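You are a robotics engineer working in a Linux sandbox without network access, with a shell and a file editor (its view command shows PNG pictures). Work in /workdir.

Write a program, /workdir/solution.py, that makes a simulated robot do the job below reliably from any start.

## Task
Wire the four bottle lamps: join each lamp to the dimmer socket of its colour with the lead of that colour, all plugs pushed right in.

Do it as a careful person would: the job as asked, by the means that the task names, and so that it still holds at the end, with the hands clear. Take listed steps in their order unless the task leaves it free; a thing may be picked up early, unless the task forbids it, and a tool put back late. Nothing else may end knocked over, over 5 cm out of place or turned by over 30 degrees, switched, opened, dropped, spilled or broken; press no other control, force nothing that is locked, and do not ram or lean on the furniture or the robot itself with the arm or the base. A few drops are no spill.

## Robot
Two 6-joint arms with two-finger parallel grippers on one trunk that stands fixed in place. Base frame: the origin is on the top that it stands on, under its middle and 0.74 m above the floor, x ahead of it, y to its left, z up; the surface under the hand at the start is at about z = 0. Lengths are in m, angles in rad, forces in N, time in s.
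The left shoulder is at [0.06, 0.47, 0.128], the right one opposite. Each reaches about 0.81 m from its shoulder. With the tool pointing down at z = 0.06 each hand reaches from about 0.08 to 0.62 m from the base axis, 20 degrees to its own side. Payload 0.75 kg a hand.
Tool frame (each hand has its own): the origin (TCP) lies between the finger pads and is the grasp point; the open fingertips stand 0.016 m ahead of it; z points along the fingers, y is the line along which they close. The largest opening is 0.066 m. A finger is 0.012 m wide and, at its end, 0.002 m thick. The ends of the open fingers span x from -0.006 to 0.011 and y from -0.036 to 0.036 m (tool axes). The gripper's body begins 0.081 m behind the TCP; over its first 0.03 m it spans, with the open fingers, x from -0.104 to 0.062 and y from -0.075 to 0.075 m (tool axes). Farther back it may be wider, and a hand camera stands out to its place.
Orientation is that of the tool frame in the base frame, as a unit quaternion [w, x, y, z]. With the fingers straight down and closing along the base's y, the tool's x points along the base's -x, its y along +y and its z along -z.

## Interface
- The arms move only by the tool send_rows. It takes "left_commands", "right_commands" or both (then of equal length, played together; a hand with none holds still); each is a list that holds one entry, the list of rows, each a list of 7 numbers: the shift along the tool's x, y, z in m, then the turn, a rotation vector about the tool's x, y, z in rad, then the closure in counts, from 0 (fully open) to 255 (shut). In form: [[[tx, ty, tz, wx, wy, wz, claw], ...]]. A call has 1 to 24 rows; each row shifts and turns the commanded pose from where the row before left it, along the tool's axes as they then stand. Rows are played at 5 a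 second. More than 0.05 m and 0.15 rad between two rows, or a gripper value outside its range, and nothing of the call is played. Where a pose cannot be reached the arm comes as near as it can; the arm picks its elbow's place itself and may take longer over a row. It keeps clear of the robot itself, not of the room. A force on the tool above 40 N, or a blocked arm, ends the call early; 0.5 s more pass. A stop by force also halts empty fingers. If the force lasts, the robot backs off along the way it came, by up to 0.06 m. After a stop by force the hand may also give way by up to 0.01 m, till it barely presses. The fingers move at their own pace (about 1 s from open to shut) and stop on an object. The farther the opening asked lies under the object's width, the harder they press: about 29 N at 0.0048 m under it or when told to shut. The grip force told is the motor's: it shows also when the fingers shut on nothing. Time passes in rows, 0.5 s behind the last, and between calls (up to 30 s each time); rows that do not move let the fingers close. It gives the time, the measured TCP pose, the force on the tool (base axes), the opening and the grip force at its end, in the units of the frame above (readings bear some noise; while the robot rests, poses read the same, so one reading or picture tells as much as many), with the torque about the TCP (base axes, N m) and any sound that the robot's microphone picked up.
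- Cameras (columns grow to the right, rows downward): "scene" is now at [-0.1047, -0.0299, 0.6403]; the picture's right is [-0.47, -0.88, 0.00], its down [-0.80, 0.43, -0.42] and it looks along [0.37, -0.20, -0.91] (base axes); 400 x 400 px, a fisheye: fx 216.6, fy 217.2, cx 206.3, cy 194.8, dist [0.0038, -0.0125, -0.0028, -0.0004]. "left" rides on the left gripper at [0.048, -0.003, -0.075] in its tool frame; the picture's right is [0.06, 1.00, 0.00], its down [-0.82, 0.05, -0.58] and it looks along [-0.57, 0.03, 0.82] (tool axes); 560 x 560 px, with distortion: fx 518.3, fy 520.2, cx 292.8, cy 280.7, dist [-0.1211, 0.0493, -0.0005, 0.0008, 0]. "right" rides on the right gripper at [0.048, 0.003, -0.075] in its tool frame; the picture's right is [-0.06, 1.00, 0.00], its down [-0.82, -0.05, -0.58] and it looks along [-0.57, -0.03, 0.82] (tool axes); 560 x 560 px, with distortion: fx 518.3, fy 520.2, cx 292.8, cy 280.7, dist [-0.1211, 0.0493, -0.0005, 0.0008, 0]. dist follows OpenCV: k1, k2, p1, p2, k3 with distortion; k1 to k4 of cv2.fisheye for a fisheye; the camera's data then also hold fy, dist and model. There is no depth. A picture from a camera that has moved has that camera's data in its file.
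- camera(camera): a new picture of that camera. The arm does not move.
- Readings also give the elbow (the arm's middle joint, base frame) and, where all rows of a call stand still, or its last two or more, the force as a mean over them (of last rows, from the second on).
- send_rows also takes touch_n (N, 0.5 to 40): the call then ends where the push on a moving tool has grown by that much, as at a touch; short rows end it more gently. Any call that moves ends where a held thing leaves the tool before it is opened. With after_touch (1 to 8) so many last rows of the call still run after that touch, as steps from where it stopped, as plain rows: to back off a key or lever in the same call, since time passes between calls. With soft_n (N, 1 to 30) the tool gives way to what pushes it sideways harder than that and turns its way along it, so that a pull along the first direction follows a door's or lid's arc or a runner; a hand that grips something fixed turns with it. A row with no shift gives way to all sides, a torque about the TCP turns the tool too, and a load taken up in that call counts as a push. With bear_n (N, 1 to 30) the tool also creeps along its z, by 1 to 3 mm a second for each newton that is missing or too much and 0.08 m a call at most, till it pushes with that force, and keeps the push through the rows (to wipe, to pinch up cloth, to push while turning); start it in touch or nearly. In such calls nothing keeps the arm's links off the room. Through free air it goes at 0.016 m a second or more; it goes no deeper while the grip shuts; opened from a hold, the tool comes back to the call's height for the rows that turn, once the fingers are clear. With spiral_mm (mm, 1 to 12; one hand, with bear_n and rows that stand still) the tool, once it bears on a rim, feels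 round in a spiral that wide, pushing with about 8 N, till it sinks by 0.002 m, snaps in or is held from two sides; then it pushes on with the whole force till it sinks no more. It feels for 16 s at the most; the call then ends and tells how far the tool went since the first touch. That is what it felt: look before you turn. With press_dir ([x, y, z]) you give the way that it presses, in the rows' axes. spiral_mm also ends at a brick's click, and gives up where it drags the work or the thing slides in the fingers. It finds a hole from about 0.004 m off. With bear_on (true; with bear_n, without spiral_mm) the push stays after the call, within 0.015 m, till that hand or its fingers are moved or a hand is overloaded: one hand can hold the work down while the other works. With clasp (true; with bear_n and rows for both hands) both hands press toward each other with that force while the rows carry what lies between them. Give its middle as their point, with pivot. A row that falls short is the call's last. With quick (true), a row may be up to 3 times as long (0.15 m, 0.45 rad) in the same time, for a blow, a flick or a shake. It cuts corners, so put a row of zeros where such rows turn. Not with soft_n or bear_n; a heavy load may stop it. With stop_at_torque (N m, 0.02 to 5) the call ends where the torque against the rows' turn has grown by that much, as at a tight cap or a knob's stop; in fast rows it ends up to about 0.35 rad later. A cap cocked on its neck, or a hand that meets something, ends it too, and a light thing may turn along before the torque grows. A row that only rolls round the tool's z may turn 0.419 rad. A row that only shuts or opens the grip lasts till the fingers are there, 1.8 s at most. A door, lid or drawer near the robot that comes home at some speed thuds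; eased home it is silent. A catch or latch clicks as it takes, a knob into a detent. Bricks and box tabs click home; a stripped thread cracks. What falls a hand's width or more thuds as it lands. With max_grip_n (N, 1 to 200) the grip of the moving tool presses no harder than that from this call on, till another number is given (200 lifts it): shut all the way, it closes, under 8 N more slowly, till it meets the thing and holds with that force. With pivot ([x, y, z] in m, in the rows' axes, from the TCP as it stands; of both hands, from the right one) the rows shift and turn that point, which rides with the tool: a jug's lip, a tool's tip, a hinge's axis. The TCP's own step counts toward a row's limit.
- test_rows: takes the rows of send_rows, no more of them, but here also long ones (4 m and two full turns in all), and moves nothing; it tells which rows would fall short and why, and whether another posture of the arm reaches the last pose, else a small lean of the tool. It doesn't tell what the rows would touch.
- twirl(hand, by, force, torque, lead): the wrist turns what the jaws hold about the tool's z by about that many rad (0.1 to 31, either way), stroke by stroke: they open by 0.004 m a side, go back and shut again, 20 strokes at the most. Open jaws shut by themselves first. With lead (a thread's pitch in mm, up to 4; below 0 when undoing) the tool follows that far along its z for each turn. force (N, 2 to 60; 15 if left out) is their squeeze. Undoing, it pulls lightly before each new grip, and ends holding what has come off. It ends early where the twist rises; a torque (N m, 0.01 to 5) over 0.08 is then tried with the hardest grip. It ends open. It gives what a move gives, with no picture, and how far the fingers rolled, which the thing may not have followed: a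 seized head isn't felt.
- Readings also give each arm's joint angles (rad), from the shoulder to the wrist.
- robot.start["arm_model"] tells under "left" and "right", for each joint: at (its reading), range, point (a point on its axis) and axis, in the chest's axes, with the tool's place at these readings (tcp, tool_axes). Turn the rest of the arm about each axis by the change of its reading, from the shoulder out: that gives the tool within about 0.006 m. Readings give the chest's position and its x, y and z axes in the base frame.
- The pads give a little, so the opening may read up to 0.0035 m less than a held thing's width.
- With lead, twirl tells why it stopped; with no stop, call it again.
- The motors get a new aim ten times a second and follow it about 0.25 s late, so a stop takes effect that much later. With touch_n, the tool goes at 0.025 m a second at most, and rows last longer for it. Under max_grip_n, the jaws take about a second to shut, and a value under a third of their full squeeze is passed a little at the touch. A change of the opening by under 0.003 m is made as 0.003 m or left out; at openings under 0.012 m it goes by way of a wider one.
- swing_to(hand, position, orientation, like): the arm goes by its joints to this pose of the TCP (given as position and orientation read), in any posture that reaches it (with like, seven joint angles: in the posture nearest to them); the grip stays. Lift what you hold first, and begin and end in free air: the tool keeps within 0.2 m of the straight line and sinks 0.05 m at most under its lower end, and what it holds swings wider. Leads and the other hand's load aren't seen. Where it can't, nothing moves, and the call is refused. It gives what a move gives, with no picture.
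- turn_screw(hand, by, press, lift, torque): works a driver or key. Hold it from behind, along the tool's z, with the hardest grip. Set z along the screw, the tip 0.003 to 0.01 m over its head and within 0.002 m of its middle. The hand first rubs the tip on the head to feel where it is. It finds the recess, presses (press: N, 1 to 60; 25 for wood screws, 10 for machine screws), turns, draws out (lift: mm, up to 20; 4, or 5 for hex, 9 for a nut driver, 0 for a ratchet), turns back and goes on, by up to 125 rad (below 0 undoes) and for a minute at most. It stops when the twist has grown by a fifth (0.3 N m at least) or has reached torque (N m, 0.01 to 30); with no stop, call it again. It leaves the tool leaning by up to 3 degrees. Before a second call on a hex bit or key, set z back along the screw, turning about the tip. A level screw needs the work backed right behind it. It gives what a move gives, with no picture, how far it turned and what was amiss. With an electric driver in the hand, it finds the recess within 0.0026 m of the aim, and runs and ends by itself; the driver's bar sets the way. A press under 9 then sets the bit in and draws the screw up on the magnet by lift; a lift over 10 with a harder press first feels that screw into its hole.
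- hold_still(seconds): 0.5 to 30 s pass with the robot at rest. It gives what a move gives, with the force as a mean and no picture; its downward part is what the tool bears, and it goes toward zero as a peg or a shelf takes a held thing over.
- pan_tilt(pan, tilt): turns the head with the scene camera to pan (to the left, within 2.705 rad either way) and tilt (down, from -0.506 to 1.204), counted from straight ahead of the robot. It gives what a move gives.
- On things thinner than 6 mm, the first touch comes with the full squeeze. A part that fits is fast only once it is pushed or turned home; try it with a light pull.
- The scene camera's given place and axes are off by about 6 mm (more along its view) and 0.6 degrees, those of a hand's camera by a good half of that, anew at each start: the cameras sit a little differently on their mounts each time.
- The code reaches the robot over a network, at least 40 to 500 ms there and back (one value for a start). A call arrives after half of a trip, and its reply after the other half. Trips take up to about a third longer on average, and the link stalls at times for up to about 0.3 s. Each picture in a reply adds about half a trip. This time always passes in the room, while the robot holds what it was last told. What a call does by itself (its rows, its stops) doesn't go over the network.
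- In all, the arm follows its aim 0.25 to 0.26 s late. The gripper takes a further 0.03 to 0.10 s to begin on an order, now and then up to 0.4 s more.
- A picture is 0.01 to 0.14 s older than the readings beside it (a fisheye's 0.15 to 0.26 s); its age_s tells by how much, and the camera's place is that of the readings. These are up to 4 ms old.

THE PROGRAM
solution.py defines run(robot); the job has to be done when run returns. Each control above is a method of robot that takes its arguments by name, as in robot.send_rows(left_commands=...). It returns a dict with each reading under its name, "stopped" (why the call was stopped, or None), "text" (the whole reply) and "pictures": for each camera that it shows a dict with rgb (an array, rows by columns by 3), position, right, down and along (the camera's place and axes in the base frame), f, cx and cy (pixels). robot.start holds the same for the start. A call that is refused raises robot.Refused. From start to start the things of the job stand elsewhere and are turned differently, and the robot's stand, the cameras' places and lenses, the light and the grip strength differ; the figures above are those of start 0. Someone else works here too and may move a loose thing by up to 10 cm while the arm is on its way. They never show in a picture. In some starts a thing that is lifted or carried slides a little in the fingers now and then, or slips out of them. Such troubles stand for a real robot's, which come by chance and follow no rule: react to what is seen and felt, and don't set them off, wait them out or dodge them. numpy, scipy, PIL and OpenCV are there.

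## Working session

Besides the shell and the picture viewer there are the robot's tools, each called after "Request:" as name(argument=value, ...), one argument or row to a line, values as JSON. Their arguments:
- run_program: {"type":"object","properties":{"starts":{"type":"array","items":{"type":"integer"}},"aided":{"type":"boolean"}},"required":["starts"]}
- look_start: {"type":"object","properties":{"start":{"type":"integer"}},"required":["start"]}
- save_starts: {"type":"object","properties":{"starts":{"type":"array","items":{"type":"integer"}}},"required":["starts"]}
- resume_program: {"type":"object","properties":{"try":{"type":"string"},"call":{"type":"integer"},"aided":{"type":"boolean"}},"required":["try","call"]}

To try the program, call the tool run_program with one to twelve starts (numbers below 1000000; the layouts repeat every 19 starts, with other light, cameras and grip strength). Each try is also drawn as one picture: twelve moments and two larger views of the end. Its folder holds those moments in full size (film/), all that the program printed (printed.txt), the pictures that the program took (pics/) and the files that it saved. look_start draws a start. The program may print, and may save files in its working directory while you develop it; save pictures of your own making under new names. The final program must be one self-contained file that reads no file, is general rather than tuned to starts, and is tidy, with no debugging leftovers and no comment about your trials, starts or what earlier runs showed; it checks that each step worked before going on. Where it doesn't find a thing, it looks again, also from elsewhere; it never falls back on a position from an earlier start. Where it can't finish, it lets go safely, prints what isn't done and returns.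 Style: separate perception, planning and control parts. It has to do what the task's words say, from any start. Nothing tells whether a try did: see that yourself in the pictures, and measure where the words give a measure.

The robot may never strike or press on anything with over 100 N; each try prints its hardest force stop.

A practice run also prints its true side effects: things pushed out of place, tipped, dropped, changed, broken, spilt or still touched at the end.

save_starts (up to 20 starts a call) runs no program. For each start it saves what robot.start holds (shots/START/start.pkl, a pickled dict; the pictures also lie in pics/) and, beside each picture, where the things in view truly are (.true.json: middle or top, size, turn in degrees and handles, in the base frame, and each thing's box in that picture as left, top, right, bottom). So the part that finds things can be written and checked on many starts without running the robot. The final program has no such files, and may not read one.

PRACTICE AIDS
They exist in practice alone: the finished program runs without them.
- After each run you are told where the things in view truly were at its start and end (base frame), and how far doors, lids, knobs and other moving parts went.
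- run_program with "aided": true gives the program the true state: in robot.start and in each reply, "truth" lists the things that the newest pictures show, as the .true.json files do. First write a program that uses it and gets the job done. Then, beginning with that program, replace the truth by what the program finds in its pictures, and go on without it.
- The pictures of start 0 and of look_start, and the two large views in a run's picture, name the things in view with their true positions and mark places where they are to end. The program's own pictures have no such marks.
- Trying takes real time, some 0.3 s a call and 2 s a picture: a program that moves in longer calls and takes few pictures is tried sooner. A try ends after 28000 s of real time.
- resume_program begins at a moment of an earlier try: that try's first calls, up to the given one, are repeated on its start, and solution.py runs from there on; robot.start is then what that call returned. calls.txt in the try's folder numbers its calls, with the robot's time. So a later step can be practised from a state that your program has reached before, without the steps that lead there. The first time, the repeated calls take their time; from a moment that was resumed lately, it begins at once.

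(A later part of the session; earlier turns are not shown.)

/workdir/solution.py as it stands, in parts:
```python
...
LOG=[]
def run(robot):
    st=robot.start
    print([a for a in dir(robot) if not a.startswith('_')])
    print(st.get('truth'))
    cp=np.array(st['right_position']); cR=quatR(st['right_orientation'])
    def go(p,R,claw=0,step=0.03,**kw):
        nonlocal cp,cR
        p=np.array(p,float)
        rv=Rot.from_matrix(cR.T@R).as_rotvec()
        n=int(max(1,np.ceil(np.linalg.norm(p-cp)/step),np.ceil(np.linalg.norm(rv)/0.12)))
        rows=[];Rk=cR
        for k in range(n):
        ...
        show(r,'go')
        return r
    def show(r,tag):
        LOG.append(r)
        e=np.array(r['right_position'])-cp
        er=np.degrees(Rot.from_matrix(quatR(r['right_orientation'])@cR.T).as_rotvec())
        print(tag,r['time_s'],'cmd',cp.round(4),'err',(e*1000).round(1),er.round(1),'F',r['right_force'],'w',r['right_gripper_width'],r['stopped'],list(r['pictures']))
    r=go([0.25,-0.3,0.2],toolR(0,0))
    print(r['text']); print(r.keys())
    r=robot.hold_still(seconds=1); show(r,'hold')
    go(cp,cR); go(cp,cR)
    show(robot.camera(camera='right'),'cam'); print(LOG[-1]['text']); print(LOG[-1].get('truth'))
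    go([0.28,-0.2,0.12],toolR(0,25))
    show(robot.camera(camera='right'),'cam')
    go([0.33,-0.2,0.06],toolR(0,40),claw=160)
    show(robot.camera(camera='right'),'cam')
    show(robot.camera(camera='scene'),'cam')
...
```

Request:
run_program(
  starts=[0],
  aided=true,
)

```text
start 0: the program crashed; ended at 6 s after 5 calls; force stops 0; side effects: none; picture: runs/002_start0/film.png
truly, at the start (base frame, m): pink lead middle [0.188, -0.016, 0.003]; yellow lead middle [0.223, -0.23, 0.004]; yellow plug middle [0.322, -0.27, 0.006], turned -75.0 degrees; blue lead middle [0.189, -0.156, 0.003]; blue plug middle [0.278, -0.227, 0.006], turned -103.0 degrees; green lead middle [0.262, -0.385, 0.003]; green plug middle [0.362, -0.331, 0.006], turned -87.0 degrees; green plug middle [0.367, -0.426, 0.006], turned -87.0 degrees; sorter base middle [0.315, 0.39, 0.051], turned -90.0 degrees; coin sorter leaflet middle [0.584, 0.39, 0.133], turned -90.0 degrees; green coin tube middle [0.208, 0.498, 0.035], turned 90.0 degrees; purple coin tube middle [0.208, 0.444, 0.035], turned 90.0 degrees; pink coin tube middle [0.208, 0.39, 0.035], turned 90.0 degrees; tube holder middle [0.208, 0.39, 0.007], turned -90.0 degrees; blue coin tube middle [0.208, 0.336, 0.035], turned 90.0 degrees; yellow coin tube middle [0.208, 0.282, 0.035], turned 90.0 degrees
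truly, at the end (base frame, m): pink lead middle [0.188, -0.016, 0.003]; yellow lead middle [0.223, -0.23, 0.004]; yellow plug middle [0.324, -0.148, 0.006], turned -69.0 degrees; yellow plug middle [0.322, -0.27, 0.006], turned -75.0 degrees; blue lead middle [0.189, -0.156, 0.003]; blue plug middle [0.301, -0.13, 0.006], turned -100.0 degrees; blue plug middle [0.278, -0.227, 0.006], turned -103.0 degrees; green lead middle [0.262, -0.385, 0.003]; green plug middle [0.362, -0.331, 0.006], turned -87.0 degrees; green plug middle [0.367, -0.426, 0.006], turned -87.0 degrees; sorter base middle [0.315, 0.39, 0.051], turned -90.0 degrees; coin sorter leaflet middle [0.584, 0.39, 0.133], turned -90.0 degrees; green coin tube middle [0.208, 0.498, 0.035], turned 90.0 degrees; purple coin tube middle [0.208, 0.444, 0.035], turned 90.0 degrees; pink coin tube middle [0.208, 0.39, 0.035], turned 90.0 degrees; tube holder middle [0.208, 0.39, 0.007], turned -90.0 degrees
36, 0.035], 'size': [0.028, 0.028, 0.06], 'yaw': 90.0, 'tilt': 0, 'foot_top_z': [0.005, 0.065]}, {'name': 'yellow coin tube', 'centre': [0.208, 0.282, 0.035], 'size': [0.023, 0.023, 0.06], 'yaw': 90.0, 'tilt': 0, 'foot_top_z': [0.005, 0.065]}]
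go 2.0 cmd [ 0.25 -0.3   0.2 ] err [-1.2 -1.8  6.1] [ 0.2 -0.7 -0.1] F [1.3, 1.2, 3.9] w 0.066 None []
time_s: 2.0
left_position: [0.3954, 0.47, 0.2042]
left_orientation: [-0.005, 0.0, 1.0, 0.002]
left_force: [2.2, 0.7, 2.4]
left_torque: [0.04, 0.21, 0.01]
left_gripper_width: 0.066
left_grasp_force: 0.1
left_joint angles: [0.002, -0.068, 0.0, 1.731, -0.003, 1.489, 0.002]
left_elbow: [0.0989, 0.4698, 0.4311]
right_position: [0.2488, -0.3018, 0.2061]
right_orientation: [0.006, 0.001, 1.0, 0.002]
right_force: [1.3, 1.2, 3.9]
right_torque: [-0.08, 0.15, 0.05]
right_gripper_width: 0.066
right_grasp_force: 0.0
right_joint angles: [0.731, -0.356, 0.0, 2.005, -0.003, 1.48, 0.733]
right_elbow: [0.024, -0.502, 0.43]
right joints allow a turn about the tool's z of: [2.269, -3.665]
chest position: [0.0001, 0.0, 0.128]
chest axes: [[1.0, 0.0, 0.0], [0.0, 1.0, 0.0], [0.0, 0.0, 1.0]]
head pan, tilt: [-0.496, 1.14]
dict_keys(['stopped', 'text', 'time_s', 'left_position', 'left_orientation', 'left_force', 'left_torque', 'left_gripper_width', 'left_grasp_force', 'left_joint angles', 'left_elbow', 'right_position', 'right_orientation', 'right_force', 'right_torque', 'right_gripper_width', 'right_grasp_force', 'right_joint angles', 'right_elbow', "right joints allow a turn about the tool's z of", 'chest position', 'chest axes', 'head pan, tilt', 'truth', 'pictures'])
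hold 3.6 cmd [ 0.25 -0.3   0.2 ] err [-1.6 -1.3  5.5] [ 0.2 -0.6  0. ] F [1.5, -1.0, 3.8] w 0.066 None []
go 4.5 cmd [ 0.25 -0.3   0.2 ] err [-1.7 -1.3  5.3] [ 0.2 -0.6  0. ] F [0.0, 0.3, 4.1] w 0.066 None []
go 5.3 cmd [ 0.25 -0.3   0.2 ] err [-1.8 -1.4  5.1] [ 0.2 -0.6  0. ] F [1.0, -1.0, 3.8] w 0.066 None []
Traceback (most recent call last):
  File "solution.py", line 35, in run
    show(robot.camera(camera='right'),'cam'); print(LOG[-1]['text']); print(LOG[-1].get('truth'))
    ~~~~^^^^^^^^^^^^^^^^^^^^^^^^^^^^^^^^^^^^
  File "solution.py", line 28, in show
    e=np.array(r['right_position'])-cp
               ~^^^^^^^^^^^^^^^^^^
KeyError: 'right_position'
```

```bash
cd /workdir; ls -R runs | head -40; cat runs/002_start0/calls.txt; head -c 600 runs/002_start0/printed.txt; python3 - <<'EOF'
s=open('solution.py').read()
s=s.replace("        LOG.append(r)\n","        LOG.append(r)\n        if 'right_position' not in r:\n            print(tag,list(r.keys())); return\n")
s=s.replace("print(st.get('truth'))","").replace("; print(LOG[-1].get('truth'))","").replace("print(r['text']); print(r.keys())","")
open('solution.py','w').write(s)
EOF
```

```text
runs:
002_start0

runs/002_start0:
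calls.txt
film
film.png
pics
printed.txt
solution.py

runs/002_start0/film:
00_0s.png
01_0s.png
02_0s.png
03_5s.png
04_5s.png
05_5s.png
06_5s.png
07_5s.png
08_5s.png
09_6s.png
10_6s.png
11_6s.png

runs/002_start0/pics:
000_left.json
000_left.png
000_right.json
000_right.png
000_scene.json
000_scene.png
006_right.json
006_right.png
1 2.0 s send_rows
2 3.6 s hold_still
3 4.5 s send_rows
4 5.3 s send_rows
5 5.4 s camera
['Refused', 'start']
[{'name': 'pink lead', 'centre': [0.188, -0.016, 0.003], 'corners': [[0.13, 0.0, 0.002], [0.141, -0.059, 0.002], [0.28, -0.04, 0.006], [0.255, 0.052, 0.006]], 'top_z': 0.006}, {'name': 'yellow lead', 'centre': [0.223, -0.23, 0.004], 'corners': [[0.167, -0.215, 0.006], [0.179, -0.277, 0.002], [0.302, -0.276, 0.006], [0.304, -0.155, 0.006]], 'top_z': 0.006}, {'name': 'yellow plug', 'centre': [0.322, -0.27, 0.006], 'size': [0.012, 0.012, 0.046], 'yaw': -75.0, 'tilt': 90, 'foot_top_z': [-0.001, 0.012]}, {'name': 'blue lead', 'centre': [0.189, -0.156, 0.003], 'corners': [[0.127
```

Request:
run_program(
  starts=[0],
  aided=true,
)

```text
start 0: the program ran to its end; ended at 24 s after 27 calls; force stops 0; side effects: none; picture: runs/003_start0/film.png
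truly, at the start (base frame, m): pink lead middle [0.188, -0.016, 0.003]; yellow lead middle [0.223, -0.23, 0.004]; yellow plug middle [0.322, -0.27, 0.006], turned -75.0 degrees; blue lead middle [0.189, -0.156, 0.003]; blue plug middle [0.278, -0.227, 0.006], turned -103.0 degrees; green lead middle [0.262, -0.385, 0.003]; green plug middle [0.362, -0.331, 0.006], turned -87.0 degrees; green plug middle [0.367, -0.426, 0.006], turned -87.0 degrees; sorter base middle [0.315, 0.39, 0.051], turned -90.0 degrees; coin sorter leaflet middle [0.584, 0.39, 0.133], turned -90.0 degrees; green coin tube middle [0.208, 0.498, 0.035], turned 90.0 degrees; purple coin tube middle [0.208, 0.444, 0.035], turned 90.0 degrees; pink coin tube middle [0.208, 0.39, 0.035], turned 90.0 degrees; tube holder middle [0.208, 0.39, 0.007], turned -90.0 degrees; blue coin tube middle [0.208, 0.336, 0.035], turned 90.0 degrees; yellow coin tube middle [0.208, 0.282, 0.035], turned 90.0 degrees
truly, at the end (base frame, m): pink lead middle [0.188, -0.016, 0.003]; yellow lead middle [0.223, -0.23, 0.004]; blue lead middle [0.189, -0.156, 0.003]; green lead middle [0.262, -0.385, 0.003]; green plug middle [0.362, -0.331, 0.006], turned -87.0 degrees; green plug middle [0.367, -0.426, 0.006], turned -87.0 degrees; sorter base middle [0.315, 0.39, 0.051], turned -90.0 degrees; coin sorter leaflet middle [0.584, 0.39, 0.133], turned -90.0 degrees; green coin tube middle [0.208, 0.498, 0.035], turned 90.0 degrees; purple coin tube middle [0.208, 0.444, 0.035], turned 90.0 degrees; pink coin tube middle [0.208, 0.39, 0.035], turned 90.0 degrees; tube holder middle [0.208, 0.39, 0.007], turned -90.0 degrees; blue coin tube middle [0.208, 0.336, 0.035], turned 90.0 degrees; yellow coin tube middle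 [0.208, 0.282, 0.035], turned 90.0 degrees; bottle-top hopper middle [0.235, 0.175, 0.028], turned 90.0 degrees
6.9, 5.9, -1.9] w 0.0 None []
cam ['stopped', 'text', 'taken', 'truth', 'pictures']
{'stopped': None, 'text': 'every row is in reach', 'every row is in reach': '', 'truth': [{'name': 'pink lead', 'centre': [0.188, -0.016, 0.003], 'corners': [[0.13, 0.0, 0.002], [0.141, -0.059, 0.002], [0.28, -0.04, 0.006], [0.255, 0.052, 0.006]], 'top_z': 0.006}, {'name': 'yellow lead', 'centre': [0.223, -0.23, 0.004], 'corners': [[0.167, -0.215, 0.006], [0.179, -0.277, 0.002], [0.302, -0.276, 0.006], [0.304, -0.155, 0.006]], 'top_z': 0.006}, {'name': 'blue lead', 'centre': [0.189, -0.156, 0.003], 'corners': [[0.127, -0.171, 0.002], [0.258, -0.223, 0.006], [0.281, -0.127, 0.006], [0.142, -0.117, 0.002]], 'top_z': 0.006}, {'name': 'green lead', 'centre': [0.262, -0.385, 0.003], 'corners': [[0.212, -0.354, 0.002], [0.209, -0.42, 0.002], [0.347, -0.428, 0.006], [0.341, -0.332, 0.006]], 'top_z': 0.006}, {'name': 'green plug', 'centre': [0.362, -0.331, 0.006], 'size': [0.012, 0.012, 0.046], 'yaw': -87.0, 'tilt': 90, 'foot_top_z': [0.0, 0.012]}, {'name': 'green plug', 'centre': [0.367, -0.426, 0.006], 'size': [0.012, 0.012, 0.046], 'yaw': -87.0, 'tilt': 90, 'foot_top_z': [0.0, 0.012]}, {'name': 'sorter base', 'centre': [0.315, 0.39, 0.051], 'size': [0.29, 0.09, 0.102], 'yaw': -90.0, 'tilt': 0, 'foot_top_z': [0.0, 0.102]}, {'name': 'coin sorter leaflet', 'centre': [0.584, 0.39, 0.133], 'size': [0.42, 0.193, 0.265], 'yaw': -90.0, 'tilt': 0, 'foot_top_z': [0.0, 0.265]}, {'name': 'green coin tube', 'centre': [0.208, 0.498, 0.035], 'size': [0.025, 0.025, 0.06], 'yaw': 90.0, 'tilt': 0, 'foot_top_z': [0.005, 0.065]}, {'name': 'purple coin tube', 'centre': [0.208, 0.444, 0.035], 'size': [0.03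, 0.03, 0.06], 'yaw': 90.0, 'tilt': 0, 'foot_top_z': [0.005, 0.065]}, {'name': 'pink coin tube', 'centre': [0.208, 0.39, 0.035], 'size': [0.021, 0.021, 0.06], 'yaw': 90.0, 'tilt': 0, 'foot_top_z': [0.005, 0.065]}, {'name': 'tube holder', 'centre': [0.208, 0.39, 0.007], 'size': [0.27, 0.048, 0.014], 'yaw': -90.0, 'tilt': 0, 'foot_top_z': [0.0, 0.014]}, {'name': 'blue coin tube', 'centre': [0.208, 0.336, 0.035], 'size': [0.028, 0.028, 0.06], 'yaw': 90.0, 'tilt': 0, 'foot_top_z': [0.005, 0.065]}, {'name': 'yellow coin tube', 'centre': [0.208, 0.282, 0.035], 'size': [0.023, 0.023, 0.06], 'yaw': 90.0, 'tilt': 0, 'foot_top_z': [0.005, 0.065]}, {'name': 'bottle-top hopper', 'centre': [0.235, 0.175, 0.028], 'size': [0.058, 0.058, 0.055], 'yaw': 90.0, 'tilt': 0, 'foot_top_z': [0.0, 0.055]}], 'pictures': {}}
```

```bash
cd /workdir; cut -c1-260 runs/003_start0/printed.txt; ls runs/003_start0 runs/003_start0/pics; cat > mont.py <<'EOF'
import sys
from PIL import Image, ImageDraw
def mont(files,out,cols=3,size=560):
    rows=(len(files)+cols-1)//cols
    W=Image.new('RGB',(cols*size,rows*size))
    for i,f in enumerate(files):
        im=Image.open(f).convert('RGB').resize((size,size),Image.LANCZOS)
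        ImageDraw.Draw(im).text((4,4),f.split('/')[-1],fill=(255,255,0))
        W.paste(im,((i%cols)*size,(i//cols)*size))
    W.save(out)
if __name__=='__main__':
    mont(sys.argv[4:],sys.argv[1],int(sys.argv[2]),int(sys.argv[3]))
EOF
python3 mont.py view/m.png 3 560 $(ls runs/003_start0/pics/*.png | grep -v 000_)
```

```text
['Refused', 'start']
go 2.0 cmd [ 0.25 -0.3   0.2 ] err [-1.2 -1.8  6.1] [ 0.2 -0.7 -0.1] F [1.3, 1.2, 3.9] w 0.066 None []
hold 3.6 cmd [ 0.25 -0.3   0.2 ] err [-1.6 -1.3  5.5] [ 0.2 -0.6  0. ] F [1.5, -1.0, 3.8] w 0.066 None []
go 4.5 cmd [ 0.25 -0.3   0.2 ] err [-1.7 -1.3  5.3] [ 0.2 -0.6  0. ] F [0.0, 0.3, 4.1] w 0.066 None []
go 5.3 cmd [ 0.25 -0.3   0.2 ] err [-1.8 -1.4  5.1] [ 0.2 -0.6  0. ] F [1.0, -1.0, 3.8] w 0.066 None []
cam ['stopped', 'text', 'taken', 'truth', 'pictures']
taken
go 7.1 cmd [ 0.28 -0.2   0.12] err [ 1.6 -0.8  3.8] [ 0.3 -0.1 -0.4] F [1.6, 1.1, 3.7] w 0.066 None []
cam ['stopped', 'text', 'taken', 'truth', 'pictures']
go 8.5 cmd [ 0.33 -0.2   0.06] err [0.5 1.1 5.6] [ 0.3 -0.1 -0.5] F [0.0, 2.3, 3.1] w 0.0242 None []
cam ['stopped', 'text', 'taken', 'truth', 'pictures']
cam ['stopped', 'text', 'taken', 'truth', 'pictures']
go 9.8 cmd [ 0.33  -0.198  0.06 ] err [ 1.2 -1.   1.9] [-0.3 -0.2 -0.2] F [-1.6, -2.0, 3.1] w 0.0242 None []
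go 10.6 cmd [ 0.33  -0.196  0.06 ] err [ 0.6 -3.   0.9] [-0.3 -0.1 -0.1] F [-2.1, -5.9, 1.1] w 0.0242 None []
go 11.4 cmd [ 0.33  -0.194  0.06 ] err [ 0.2 -3.2 -0.2] [-0.5  0.  -0.2] F [-1.9, -7.5, 0.5] w 0.0242 None []
go 12.2 cmd [ 0.33  -0.196  0.06 ] err [ 0.2 -0.9 -0.1] [-0.5  0.  -0. ] F [-0.8, -2.5, 0.4] w 0.0242 None []
go 13.1 cmd [ 0.33  -0.198  0.06 ] err [1.1 0.7 0.2] [-0.4 -0.1 -0.2] F [-0.7, 1.2, 1.3] w 0.0242 None []
go 13.9 cmd [ 0.33 -0.2   0.06] err [ 1.9  1.8 -0.3] [-0.3 -0.1 -0.1] F [1.1, 3.7, 1.2] w 0.0242 None []
go 14.8 cmd [ 0.33  -0.2    0.062] err [ 1.9  1.6 -2.5] [-0.3 -0.1 -0.1] F [0.4, 3.5, 0.5] w 0.0242 None []
go 15.6 cmd [ 0.33  -0.2    0.064] err [ 1.1  1.1 -5.3] [-0.7  0.2  0.1] F [3.7, 7.5, -2.2] w 0.0242 None []
go 16.4 cmd [ 0.33  -0.2    0.066] err [ 0.6 -0.3 -7.9] [-1.   0.4  0. ] F [2.8, 5.0, -3.6] w 0.0242 None []
go 17.2 cmd [ 0.33  -0.2    0.064] err [ 0.9 -0.7 -5.9] [-1.   0.4 -0.1] F [1.9, 5.5, -2.0] w 0.0242 None []
go 18.1 cmd [ 0.33  -0.2    0.062] err [ 1.4 -0.4 -3.5] [-0.9  0.1 -0.2] F [1.3, 4.1, 0.9] w 0.0242 None []
go 18.9 cmd [ 0.33 -0.2   0.06] err [ 2.  0. -1.] [-0.5  0.  -0.3] F [0.7, 3.4, 0.2] w 0.0242 None []
go 20.7 cmd [ 0.33 -0.04  0.06] err [ 4.5 -4.4 -2.2] [-0.9 -0.2 -0.2] F [-2.9, -9.8, 0.4] w 0.0142 None []
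cam ['stopped', 'text', 'taken', 'truth', 'pictures']
go 23.8 cmd [ 0.33 -0.36  0.06] err [ 2.3 -0.4 -3.1] [-0.4  0.2 -0.4] F [6.9, 5.9, -1.9] w 0.0 None []
cam ['stopped', 'text', 'taken', 'truth', 'pictures']
{'stopped': None, 'text': 'every row is in reach', 'every row is in reach': '', 'truth': [{'name': 'pink lead', 'centre': [0.188, -0.016, 0.003], 'corners': [[0.13, 0.0, 0.002], [0.141, -0.059, 0.002], [0.28, -0.04, 0.006], [0.255, 0.052, 0.006]], 'top_z': 0.0
runs/003_start0:
calls.txt
film
film.png
log.pkl
pics
printed.txt
solution.py

runs/003_start0/pics:
000_left.json
000_left.png
000_right.json
000_right.png
000_scene.json
000_scene.png
006_right.json
006_right.png
008_right.json
008_right.png
010_right.json
010_right.png
011_scene.json
011_scene.png
027_right.json
027_right.png
029_right.json
029_right.png
```

View /workdir/view/m.png

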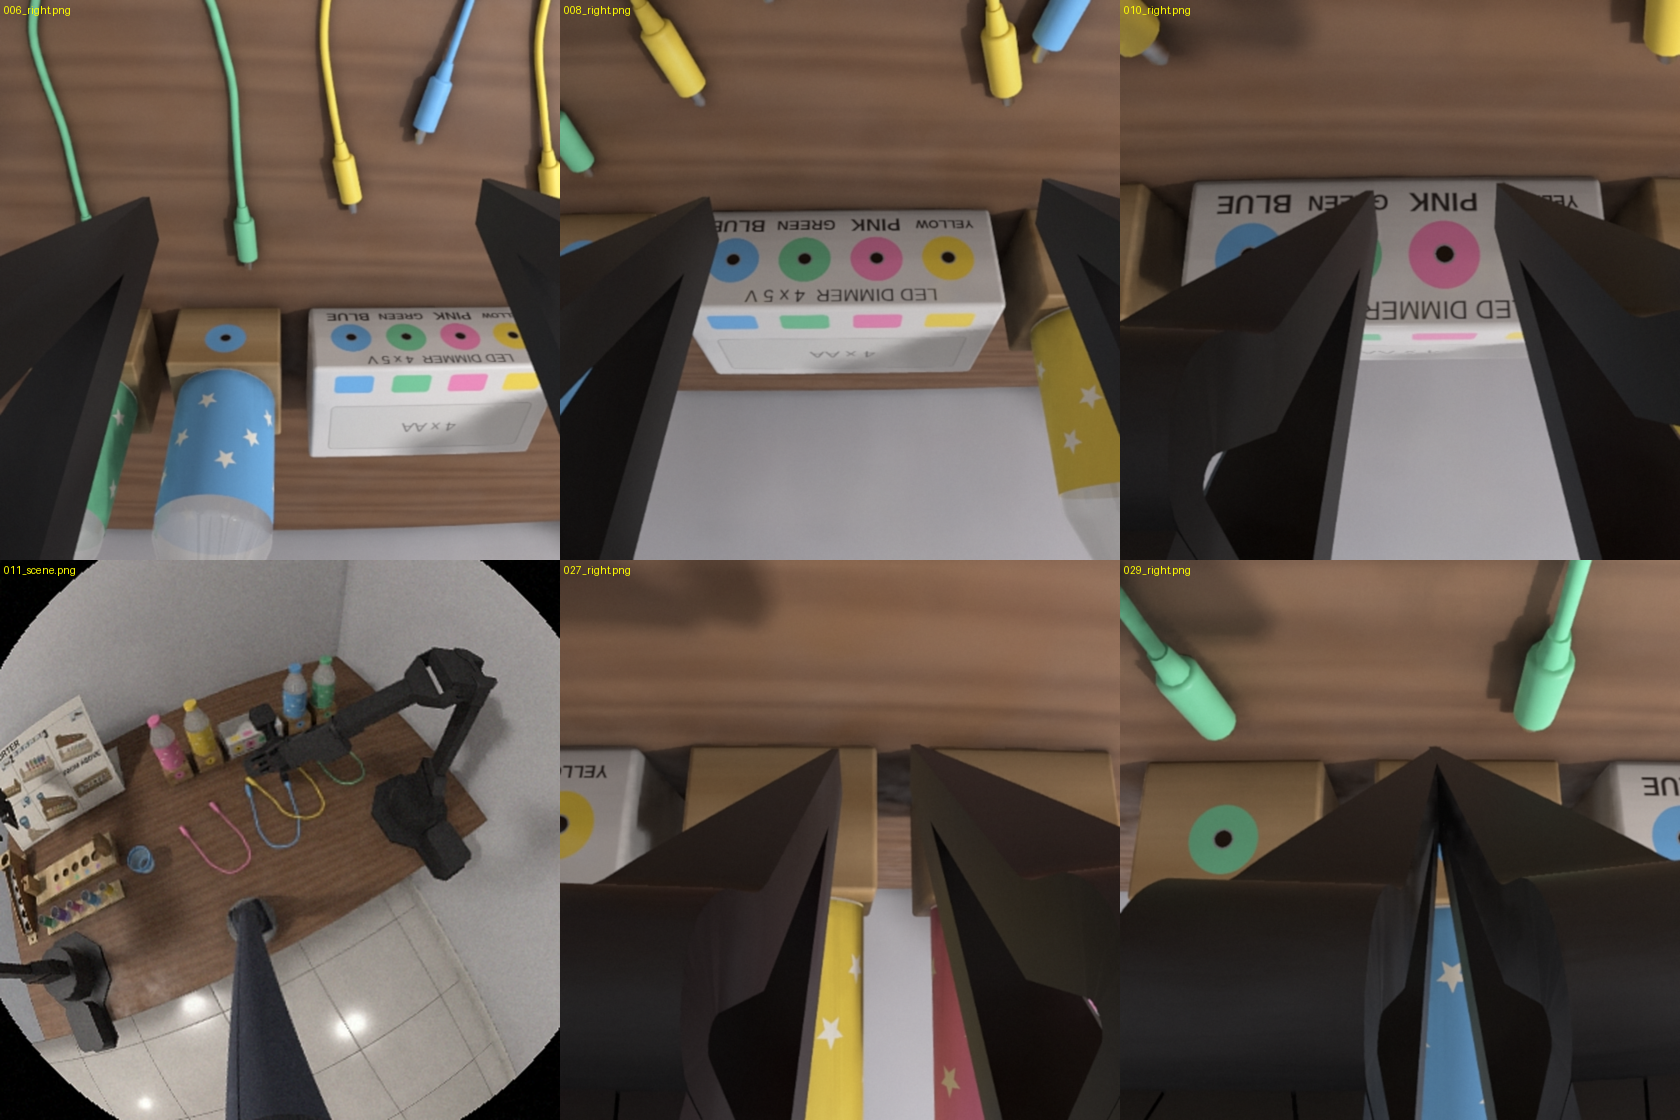

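View /workdir/runs/003_start0/film.png

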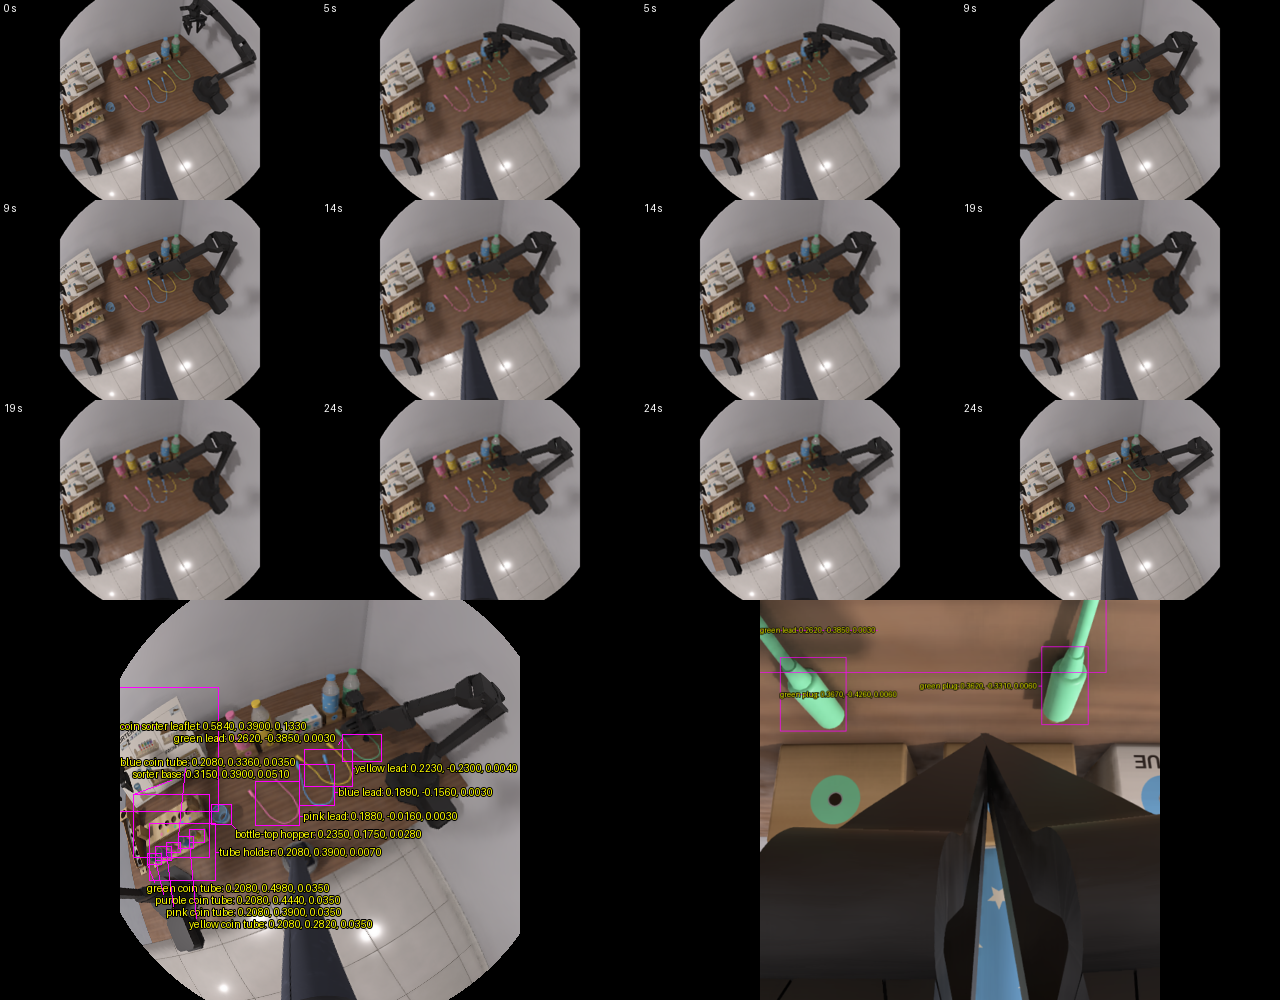

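```bash
cd /workdir; python3 -c "
from PIL import Image
a=Image.open('runs/003_start0/pics/008_right.png').crop((130,190,470,390)).resize((1020,600),Image.BICUBIC)
b=Image.open('runs/003_start0/pics/006_right.png').crop((200,50,480,290)).resize((840,720),Image.BICUBIC)
c=Image.open('runs/003_start0/pics/010_right.png').crop((270,200,380,310)).resize((660,660),Image.BICUBIC)
d=Image.open('runs/003_start0/pics/008_right.png').crop((400,0,540,120)).resize((700,600),Image.BICUBIC)
W=Image.new('RGB',(1720,1320)); W.paste(a,(0,0)); W.paste(d,(1020,0)); W.paste(b,(0,600)); W.paste(c,(850,600)); W.save('view/m.png')
"; python3 -c "
import json
for i in range(19):
    t=json.load(open(f'/workdir/shots/{i}/pics/000_scene.true.json'))['things']
    print(i,[(th['name'][:8],th['centre'],th['yaw']) for th in t if th['name'] in ('sorter base','bottle-top hopper','coin sorter leaflet')], set(th['name'] for th in t if not any(k in th['name'] for k in ('lead','plug','tube','sorter','hopper'))))
"
```

```text
0 [('sorter b', [0.315, 0.39, 0.051], -90.0), ('coin sor', [0.584, 0.39, 0.133], -90.0)] set()
1 [('sorter b', [0.315, 0.44, 0.051], -90.0), ('coin sor', [0.584, 0.44, 0.133], -90.0)] set()
2 [('sorter b', [0.315, 0.39, 0.051], -90.0), ('coin sor', [0.584, 0.39, 0.133], -90.0)] set()
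3 [('sorter b', [0.315, 0.44, 0.051], -90.0), ('coin sor', [0.584, 0.44, 0.133], -90.0)] set()
4 [('sorter b', [0.315, 0.39, 0.051], -90.0), ('coin sor', [0.584, 0.39, 0.133], -90.0)] set()
5 [('sorter b', [0.315, 0.39, 0.051], -90.0), ('coin sor', [0.584, 0.39, 0.133], -90.0)] set()
6 [('sorter b', [0.315, 0.39, 0.051], -90.0), ('coin sor', [0.584, 0.39, 0.133], -90.0)] set()
7 [('coin sor', [0.584, 0.44, 0.133], -90.0), ('sorter b', [0.315, 0.44, 0.051], -90.0), ('bottle-t', [0.235, 0.225, 0.028], 90.0)] set()
8 [('sorter b', [0.315, 0.39, 0.051], -90.0), ('coin sor', [0.584, 0.39, 0.133], -90.0)] set()
9 [('sorter b', [0.315, 0.39, 0.051], -90.0), ('coin sor', [0.584, 0.39, 0.133], -90.0)] set()
10 [('coin sor', [0.584, 0.39, 0.133], -90.0), ('sorter b', [0.315, 0.39, 0.051], -90.0), ('bottle-t', [0.235, 0.175, 0.028], 90.0)] set()
11 [('sorter b', [0.315, 0.39, 0.051], -90.0), ('coin sor', [0.584, 0.39, 0.133], -90.0)] set()
12 [('coin sor', [0.584, 0.39, 0.133], -90.0), ('sorter b', [0.315, 0.39, 0.051], -90.0), ('bottle-t', [0.235, 0.175, 0.028], 90.0)] set()
13 [('sorter b', [0.315, 0.44, 0.051], -90.0), ('coin sor', [0.584, 0.44, 0.133], -90.0), ('bottle-t', [0.235, 0.225, 0.028], 90.0)] set()
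14 [('coin sor', [0.584, 0.39, 0.133], -90.0), ('sorter b', [0.315, 0.39, 0.051], -90.0)] set()
15 [('coin sor', [0.584, 0.39, 0.133], -90.0), ('sorter b', [0.315, 0.39, 0.051], -90.0)] set()
16 [('sorter b', [0.315, 0.39, 0.051], -90.0), ('coin sor', [0.584, 0.39, 0.133], -90.0)] set()
17 [('sorter b', [0.315, 0.39, 0.051], -90.0), ('coin sor', [0.584, 0.39, 0.133], -90.0)] set()
18 [('coin sor', [0.584, 0.39, 0.133], -90.0), ('sorter b', [0.315, 0.39, 0.051], -90.0)] set()
```

View /workdir/view/m.png

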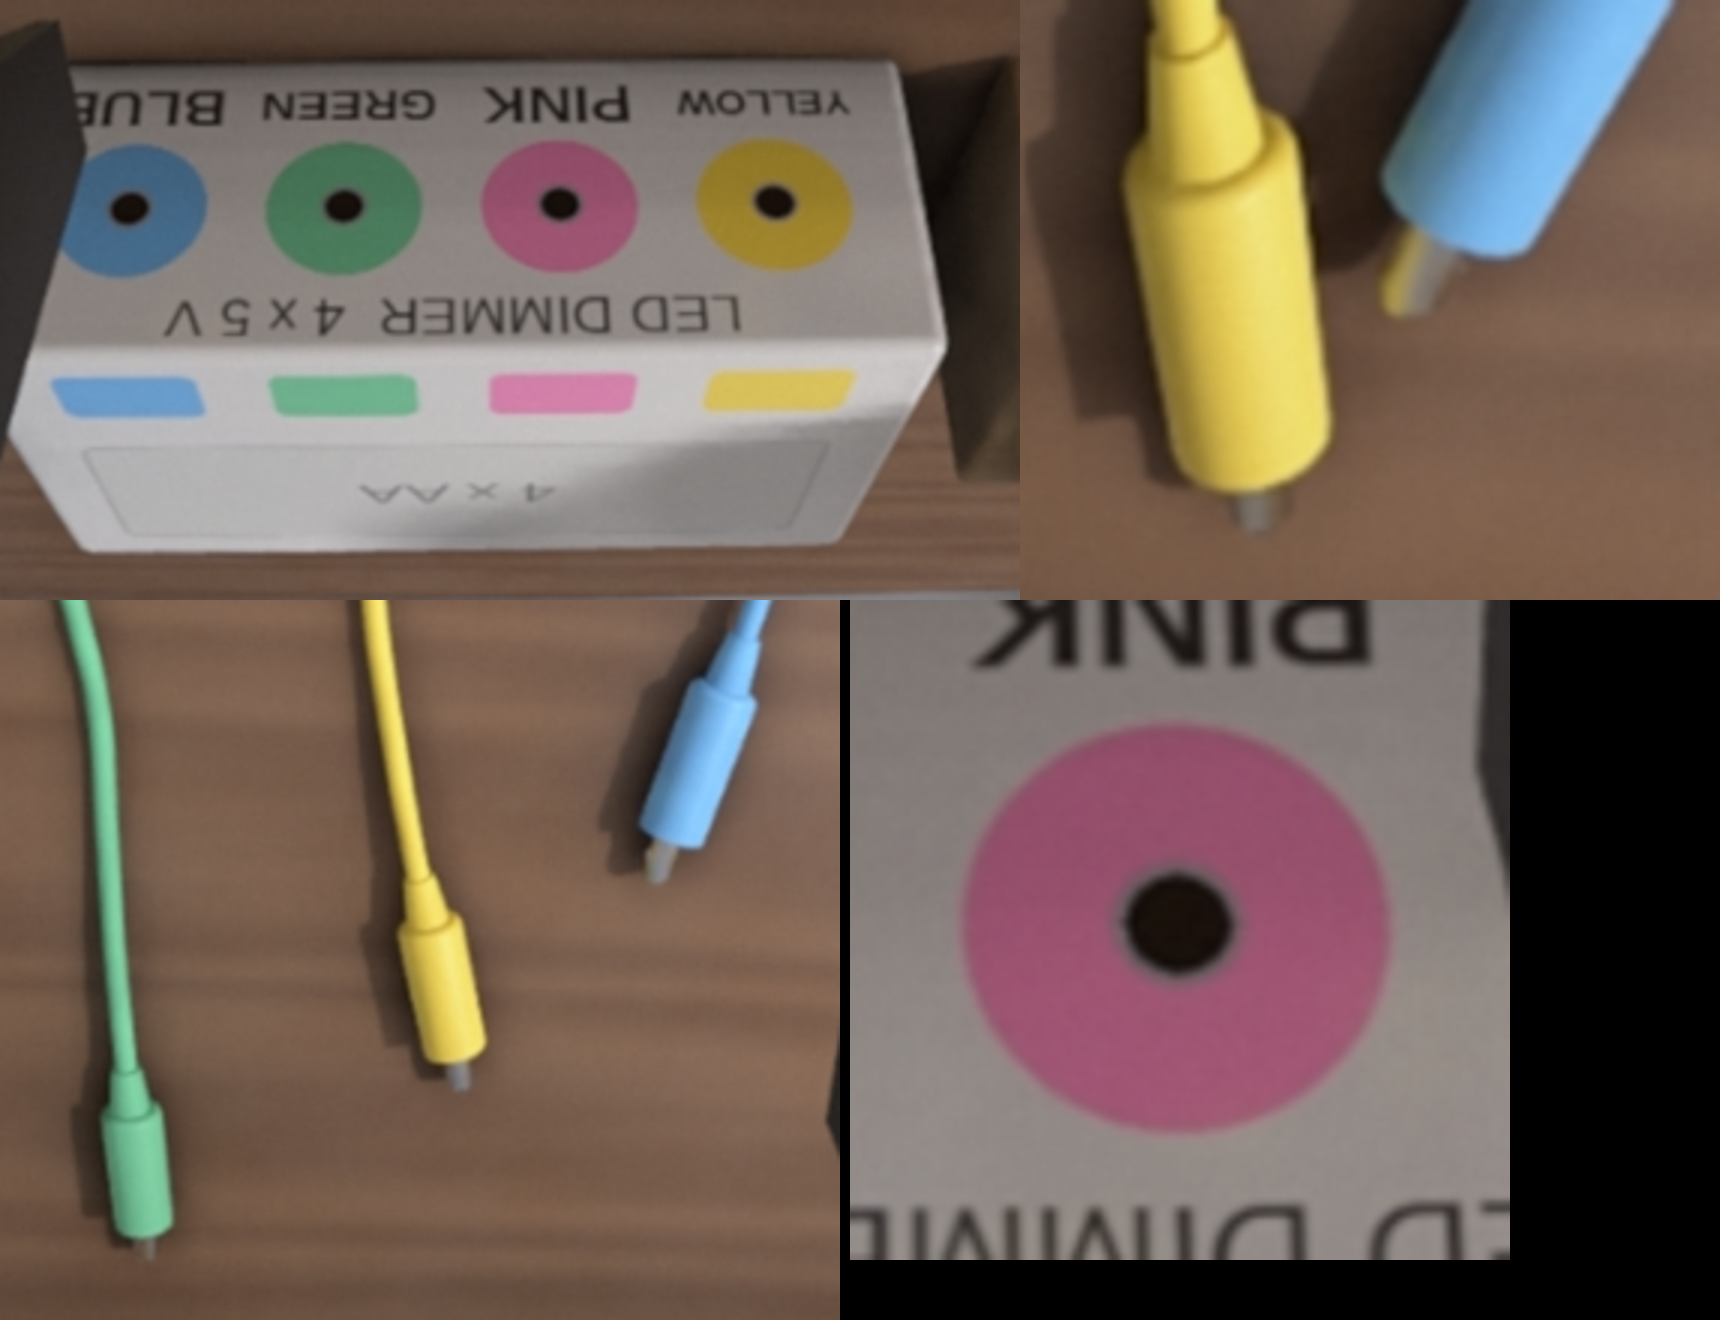

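```bash
cd /workdir; cat > geo.py <<'EOF'
import numpy as np, cv2, pickle, json
from scipy.spatial.transform import Rotation as Rot
def quatR(q): return Rot.from_quat([q[1],q[2],q[3],q[0]]).as_matrix()
class Cam:
    def __init__(s,pic):
        s.p=np.array(pic['position'],float)
        R=np.array([pic['right'],pic['down'],pic['along']],float).T
        s.R=Rot.from_matrix(R).as_matrix()
        s.K=np.array([[pic['f'],0,pic['cx']],[0,pic['fy'],pic['cy']],[0,0,1.]]); s.D=np.array(pic['dist'],float); s.fish=pic['model']=='fisheye'
        s.rgb=pic.get('rgb')
    def projc(s,X):
        X=np.atleast_2d(X).astype(float)
        if s.fish: return cv2.fisheye.projectPoints(X[None],np.zeros(3),np.zeros(3),s.K,s.D)[0][0]
        return cv2.projectPoints(X,np.zeros(3),np.zeros(3),s.K,s.D)[0][:,0]
    def proj(s,P): return s.projc((np.atleast_2d(P)-s.p)@s.R)
    def raysc(s,uv):
        uv=np.atleast_2d(uv).astype(float)
        if s.fish: n=cv2.fisheye.undistortPoints(uv[None],s.K,s.D)[0]
        else: n=cv2.undistortPoints(uv[:,None],s.K,s.D)[:,0]
        d=np.c_[n,np.ones(len(n))]; return d/np.linalg.norm(d,axis=1)[:,None]
    def rays(s,uv): return s.raysc(uv)@s.R.T
    def onz(s,uv,z):
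        d=s.rays(uv); return s.p+d*((z-s.p[2])/d[:,2])[:,None]
EOF
python3 - <<'EOF'
from geo import *
np.set_printoptions(precision=4,suppress=True,linewidth=150)
L=[r for r in pickle.load(open('runs/003_start0/log.pkl','rb')) if r['pictures']]
cams=[Cam(list(r['pictures'].values())[0]) for r in L]
for c in cams: print(c.p,c.R[:,2])
c=cams[0]
print(c.onz([[246,240],[347,180],[433,104]],0.006))
print(c.proj([[0.362,-0.331,0.006],[0.322,-0.27,0.006],[0.278,-0.227,0.006],[0.324,-0.148,0.006]]))
# yellow plug points: relief start, body rear, body front, tip
P=c.onz(np.array([[420,880-600],[430,925-600],[455,1052-600],[460,1086-600]])/3+[200,50],0.006); print(P,np.linalg.norm(np.diff(P,axis=0),axis=1))
# dimmer bottom edge
print(c.onz([[310,309],[500,308],[176,308],[280,308]],0))
c=cams[1]
print(c.onz([[160,212],[428,211]],0))
def tri(obs):
    A=np.zeros((3,3));b=np.zeros(3)
    for c,uv in obs:
        d=c.rays(uv)[0];M=np.eye(3)-np.outer(d,d);A+=M;b+=M@c.p
    return np.linalg.solve(A,b)
print(tri([(cams[0],[460,335]),(cams[1],[316.5,258]),(cams[2],[324.5,254])]))
print(tri([(cams[0],[406,336]),(cams[1],[244.5,259])]))
print(tri([(cams[0],[351,337]),(cams[1],[173,259.5])]))
print(tri([(cams[0],[513,334]),(cams[1],[388,257])]))
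print(c.onz([[441,66],[112,62]],0.006))
# start pictures: boxes against projection with the read camera
for i in range(19):
    s=pickle.load(open(f'shots/{i}/start.pkl','rb')); c=Cam(s['pictures']['right'])
    t=json.load(open(f'shots/{i}/pics/000_right.true.json'))['things']
    print(i,[ (np.round(c.proj(th['centre'])[0]-[(th['box'][0]+th['box'][2])/2,(th['box'][1]+th['box'][3])/2])).tolist() for th in t if 'plug' in th['name'] and 'box' in th])
EOF
```

```text
[ 0.199  -0.2987  0.2785] [ 0.5817 -0.034  -0.8127]
[ 0.2062 -0.1974  0.1695] [ 0.8667 -0.0391 -0.4973]
[ 0.2458 -0.1954  0.0907] [ 0.9665 -0.0395 -0.2537]
[-0.1047 -0.0298  0.6403] [ 0.3681 -0.1987 -0.9083]
[ 0.2494 -0.0401  0.0832] [ 0.9662 -0.0425 -0.2542]
[ 0.2466 -0.3577  0.0829] [ 0.9645 -0.0459 -0.2602]
[[ 0.3617 -0.3369  0.006 ]
 [ 0.3257 -0.2749  0.006 ]
 [ 0.2843 -0.229   0.006 ]]
[[255.575  239.8848]
 [355.5859 173.5872]
 [437.6904  91.9664]
 [565.4393 167.4482]]
[[ 0.3036 -0.2786  0.006 ]
 [ 0.3124 -0.2769  0.006 ]
 [ 0.339  -0.2722  0.006 ]
 [ 0.3465 -0.2712  0.006 ]] [0.009  0.0269 0.0076]
[[ 0.423  -0.3     0.    ]
 [ 0.431  -0.1668  0.    ]
 [ 0.4164 -0.3924  0.    ]
 [ 0.4208 -0.3206  0.    ]]
[[ 0.4209 -0.2768  0.    ]
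 [ 0.4337 -0.133   0.    ]]
[ 0.4313 -0.1959  0.0286]
[ 0.4362 -0.2348  0.0206]
[ 0.4341 -0.2725  0.0203]
[ 0.44   -0.1597  0.0211]
[[ 0.3347 -0.1447  0.006 ]
 [ 0.3227 -0.2671  0.006 ]]
0 [[7.0, -12.0], [8.0, -31.0], [6.0, -6.0], [6.0, 1.0]]
1 [[24.0, -41.0], [30.0, -29.0], [13.0, -14.0], [12.0, -12.0], [12.0, -7.0], [14.0, -2.0], [16.0, 2.0]]
2 [[-35.0, 17.0], [-31.0, 19.0], [-33.0, 18.0], [-31.0, 19.0], [-29.0, 19.0], [-30.0, 20.0]]
3 [[-20.0, 22.0], [-8.0, 2.0], [-21.0, 19.0], [-16.0, 13.0], [-17.0, 7.0], [-16.0, 1.0]]
4 [[-53.0, 19.0], [-51.0, 27.0], [-45.0, 28.0], [-39.0, 32.0], [-43.0, 29.0], [-43.0, 35.0]]
5 [[18.0, -29.0], [11.0, -27.0], [5.0, -22.0], [3.0, -37.0]]
6 [[7.0, -17.0], [-10.0, -3.0], [-10.0, 0.0], [-9.0, -0.0], [-10.0, 1.0]]
7 [[5.0, 12.0], [5.0, 3.0]]
8 [[-29.0, 34.0], [-23.0, 33.0], [-27.0, 33.0], [-23.0, 32.0], [-22.0, 30.0], [-21.0, 29.0]]
9 [[24.0, -8.0], [20.0, -7.0], [16.0, -6.0], [16.0, -4.0], [17.0, -4.0]]
10 [[18.0, 7.0]]
11 [[-5.0, -27.0], [-8.0, -27.0], [-7.0, -26.0], [-8.0, -28.0], [-8.0, -27.0], [-9.0, -26.0]]
12 [[-6.0, -12.0], [-11.0, -6.0], [-6.0, -10.0]]
13 []
14 [[34.0, -8.0], [26.0, -23.0], [17.0, -10.0], [14.0, -17.0]]
15 [[-53.0, -37.0], [-49.0, -8.0], [-45.0, -3.0], [-53.0, -23.0], [-43.0, 5.0]]
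16 [[-37.0, 31.0], [-33.0, 16.0], [-32.0, 39.0], [-30.0, 42.0], [-34.0, 40.0], [-31.0, 43.0]]
17 [[45.0, 1.0], [40.0, -7.0], [42.0, -38.0], [36.0, -8.0], [33.0, -10.0]]
18 [[-33.0, -2.0], [-22.0, 13.0], [-10.0, 28.0], [-9.0, 44.0]]
```

```bash
cd /workdir; cat > solution.py <<'EOF'
import numpy as np, pickle
from scipy.spatial.transform import Rotation as Rot

def quatR(q): return Rot.from_quat([q[1],q[2],q[3],q[0]]).as_matrix()
DOWN=np.diag([-1.,1,-1])
def toolR(yaw,tilt,roll=0):
    return Rot.from_euler('ZXY',[yaw,roll,-tilt],degrees=True).as_matrix()@DOWN
LOG=[]
def run(robot):
    st=robot.start
    C={h:[np.array(st[h+'_position']),quatR(st[h+'_orientation'])] for h in ('left','right')}
    last=[st]
    def go(h,p,R,claw=0,step=0.035,**kw):
        cp,cR=C[h]
        p=np.array(p,float)
        rv=Rot.from_matrix(cR.T@R).as_rotvec()
        n=int(max(1,np.ceil(np.linalg.norm(p-cp)/step),np.ceil(np.linalg.norm(rv)/0.12)))
        rows=[];Rk=cR
        for k in range(n):
            rows.append([*map(float,Rk.T@((p-cp)/n)),*map(float,rv/n),claw]); Rk=Rk@Rot.from_rotvec(rv/n).as_matrix()
        rows+= [[0,0,0,0,0,0,claw]]*4
        r=robot.send_rows(**{h+'_commands':[rows]},**kw)
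        C[h]=[p,R]; last[0]=r
        e=np.array(r[h+'_position'])-p
        print(h,p.round(3),(e*1000).round(1),r['stopped'])
        return r
    def snap(c):
        r=robot.camera(camera=c)
        LOG.append(dict(cam=c,pic=r['pictures'][c],read={k:v for k,v in last[0].items() if k not in('pictures','truth')},truth=r.get('truth'),cmd={h:list(v) for h,v in C.items()}))
    snap('right')
    rng=np.random.default_rng(1)
    for y in (-0.4,-0.3,-0.2,-0.1,0.0):
        for x,z,t in ((0.2,0.22,5),(0.22,0.12,25),(0.29,0.065,38),(0.24,0.08,35)):
            if y>-0.05 and t<10: t=20
            yaw=rng.uniform(-20,20)+(-0.2-y)*60
            go('right',[x,y,z],toolR(yaw,t,rng.uniform(-10,10))); snap('right')
    go('right',[0.27,-0.2,0.10],toolR(0,38),claw=200); snap('right')
    go('left',[0.3,0.3,0.3],toolR(0,0))
    for x,y,z,yaw,t in ((0.2,0.05,0.2,-15,10),(0.22,0.0,0.14,-25,25),(0.27,0.03,0.1,0,35),(0.25,0.08,0.12,-20,30),(0.2,0.1,0.2,-30,20),(0.22,0.1,0.17,-85,45)):
        go('left',[x,y,z],toolR(yaw,t)); snap('left')
    go('right',[0.27,-0.2,0.12],toolR(0,0),claw=200); snap('left')
    snap('scene')
    pickle.dump(dict(log=LOG,start=st),open('log.pkl','wb'))
EOF
```

```text
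(no output)
```

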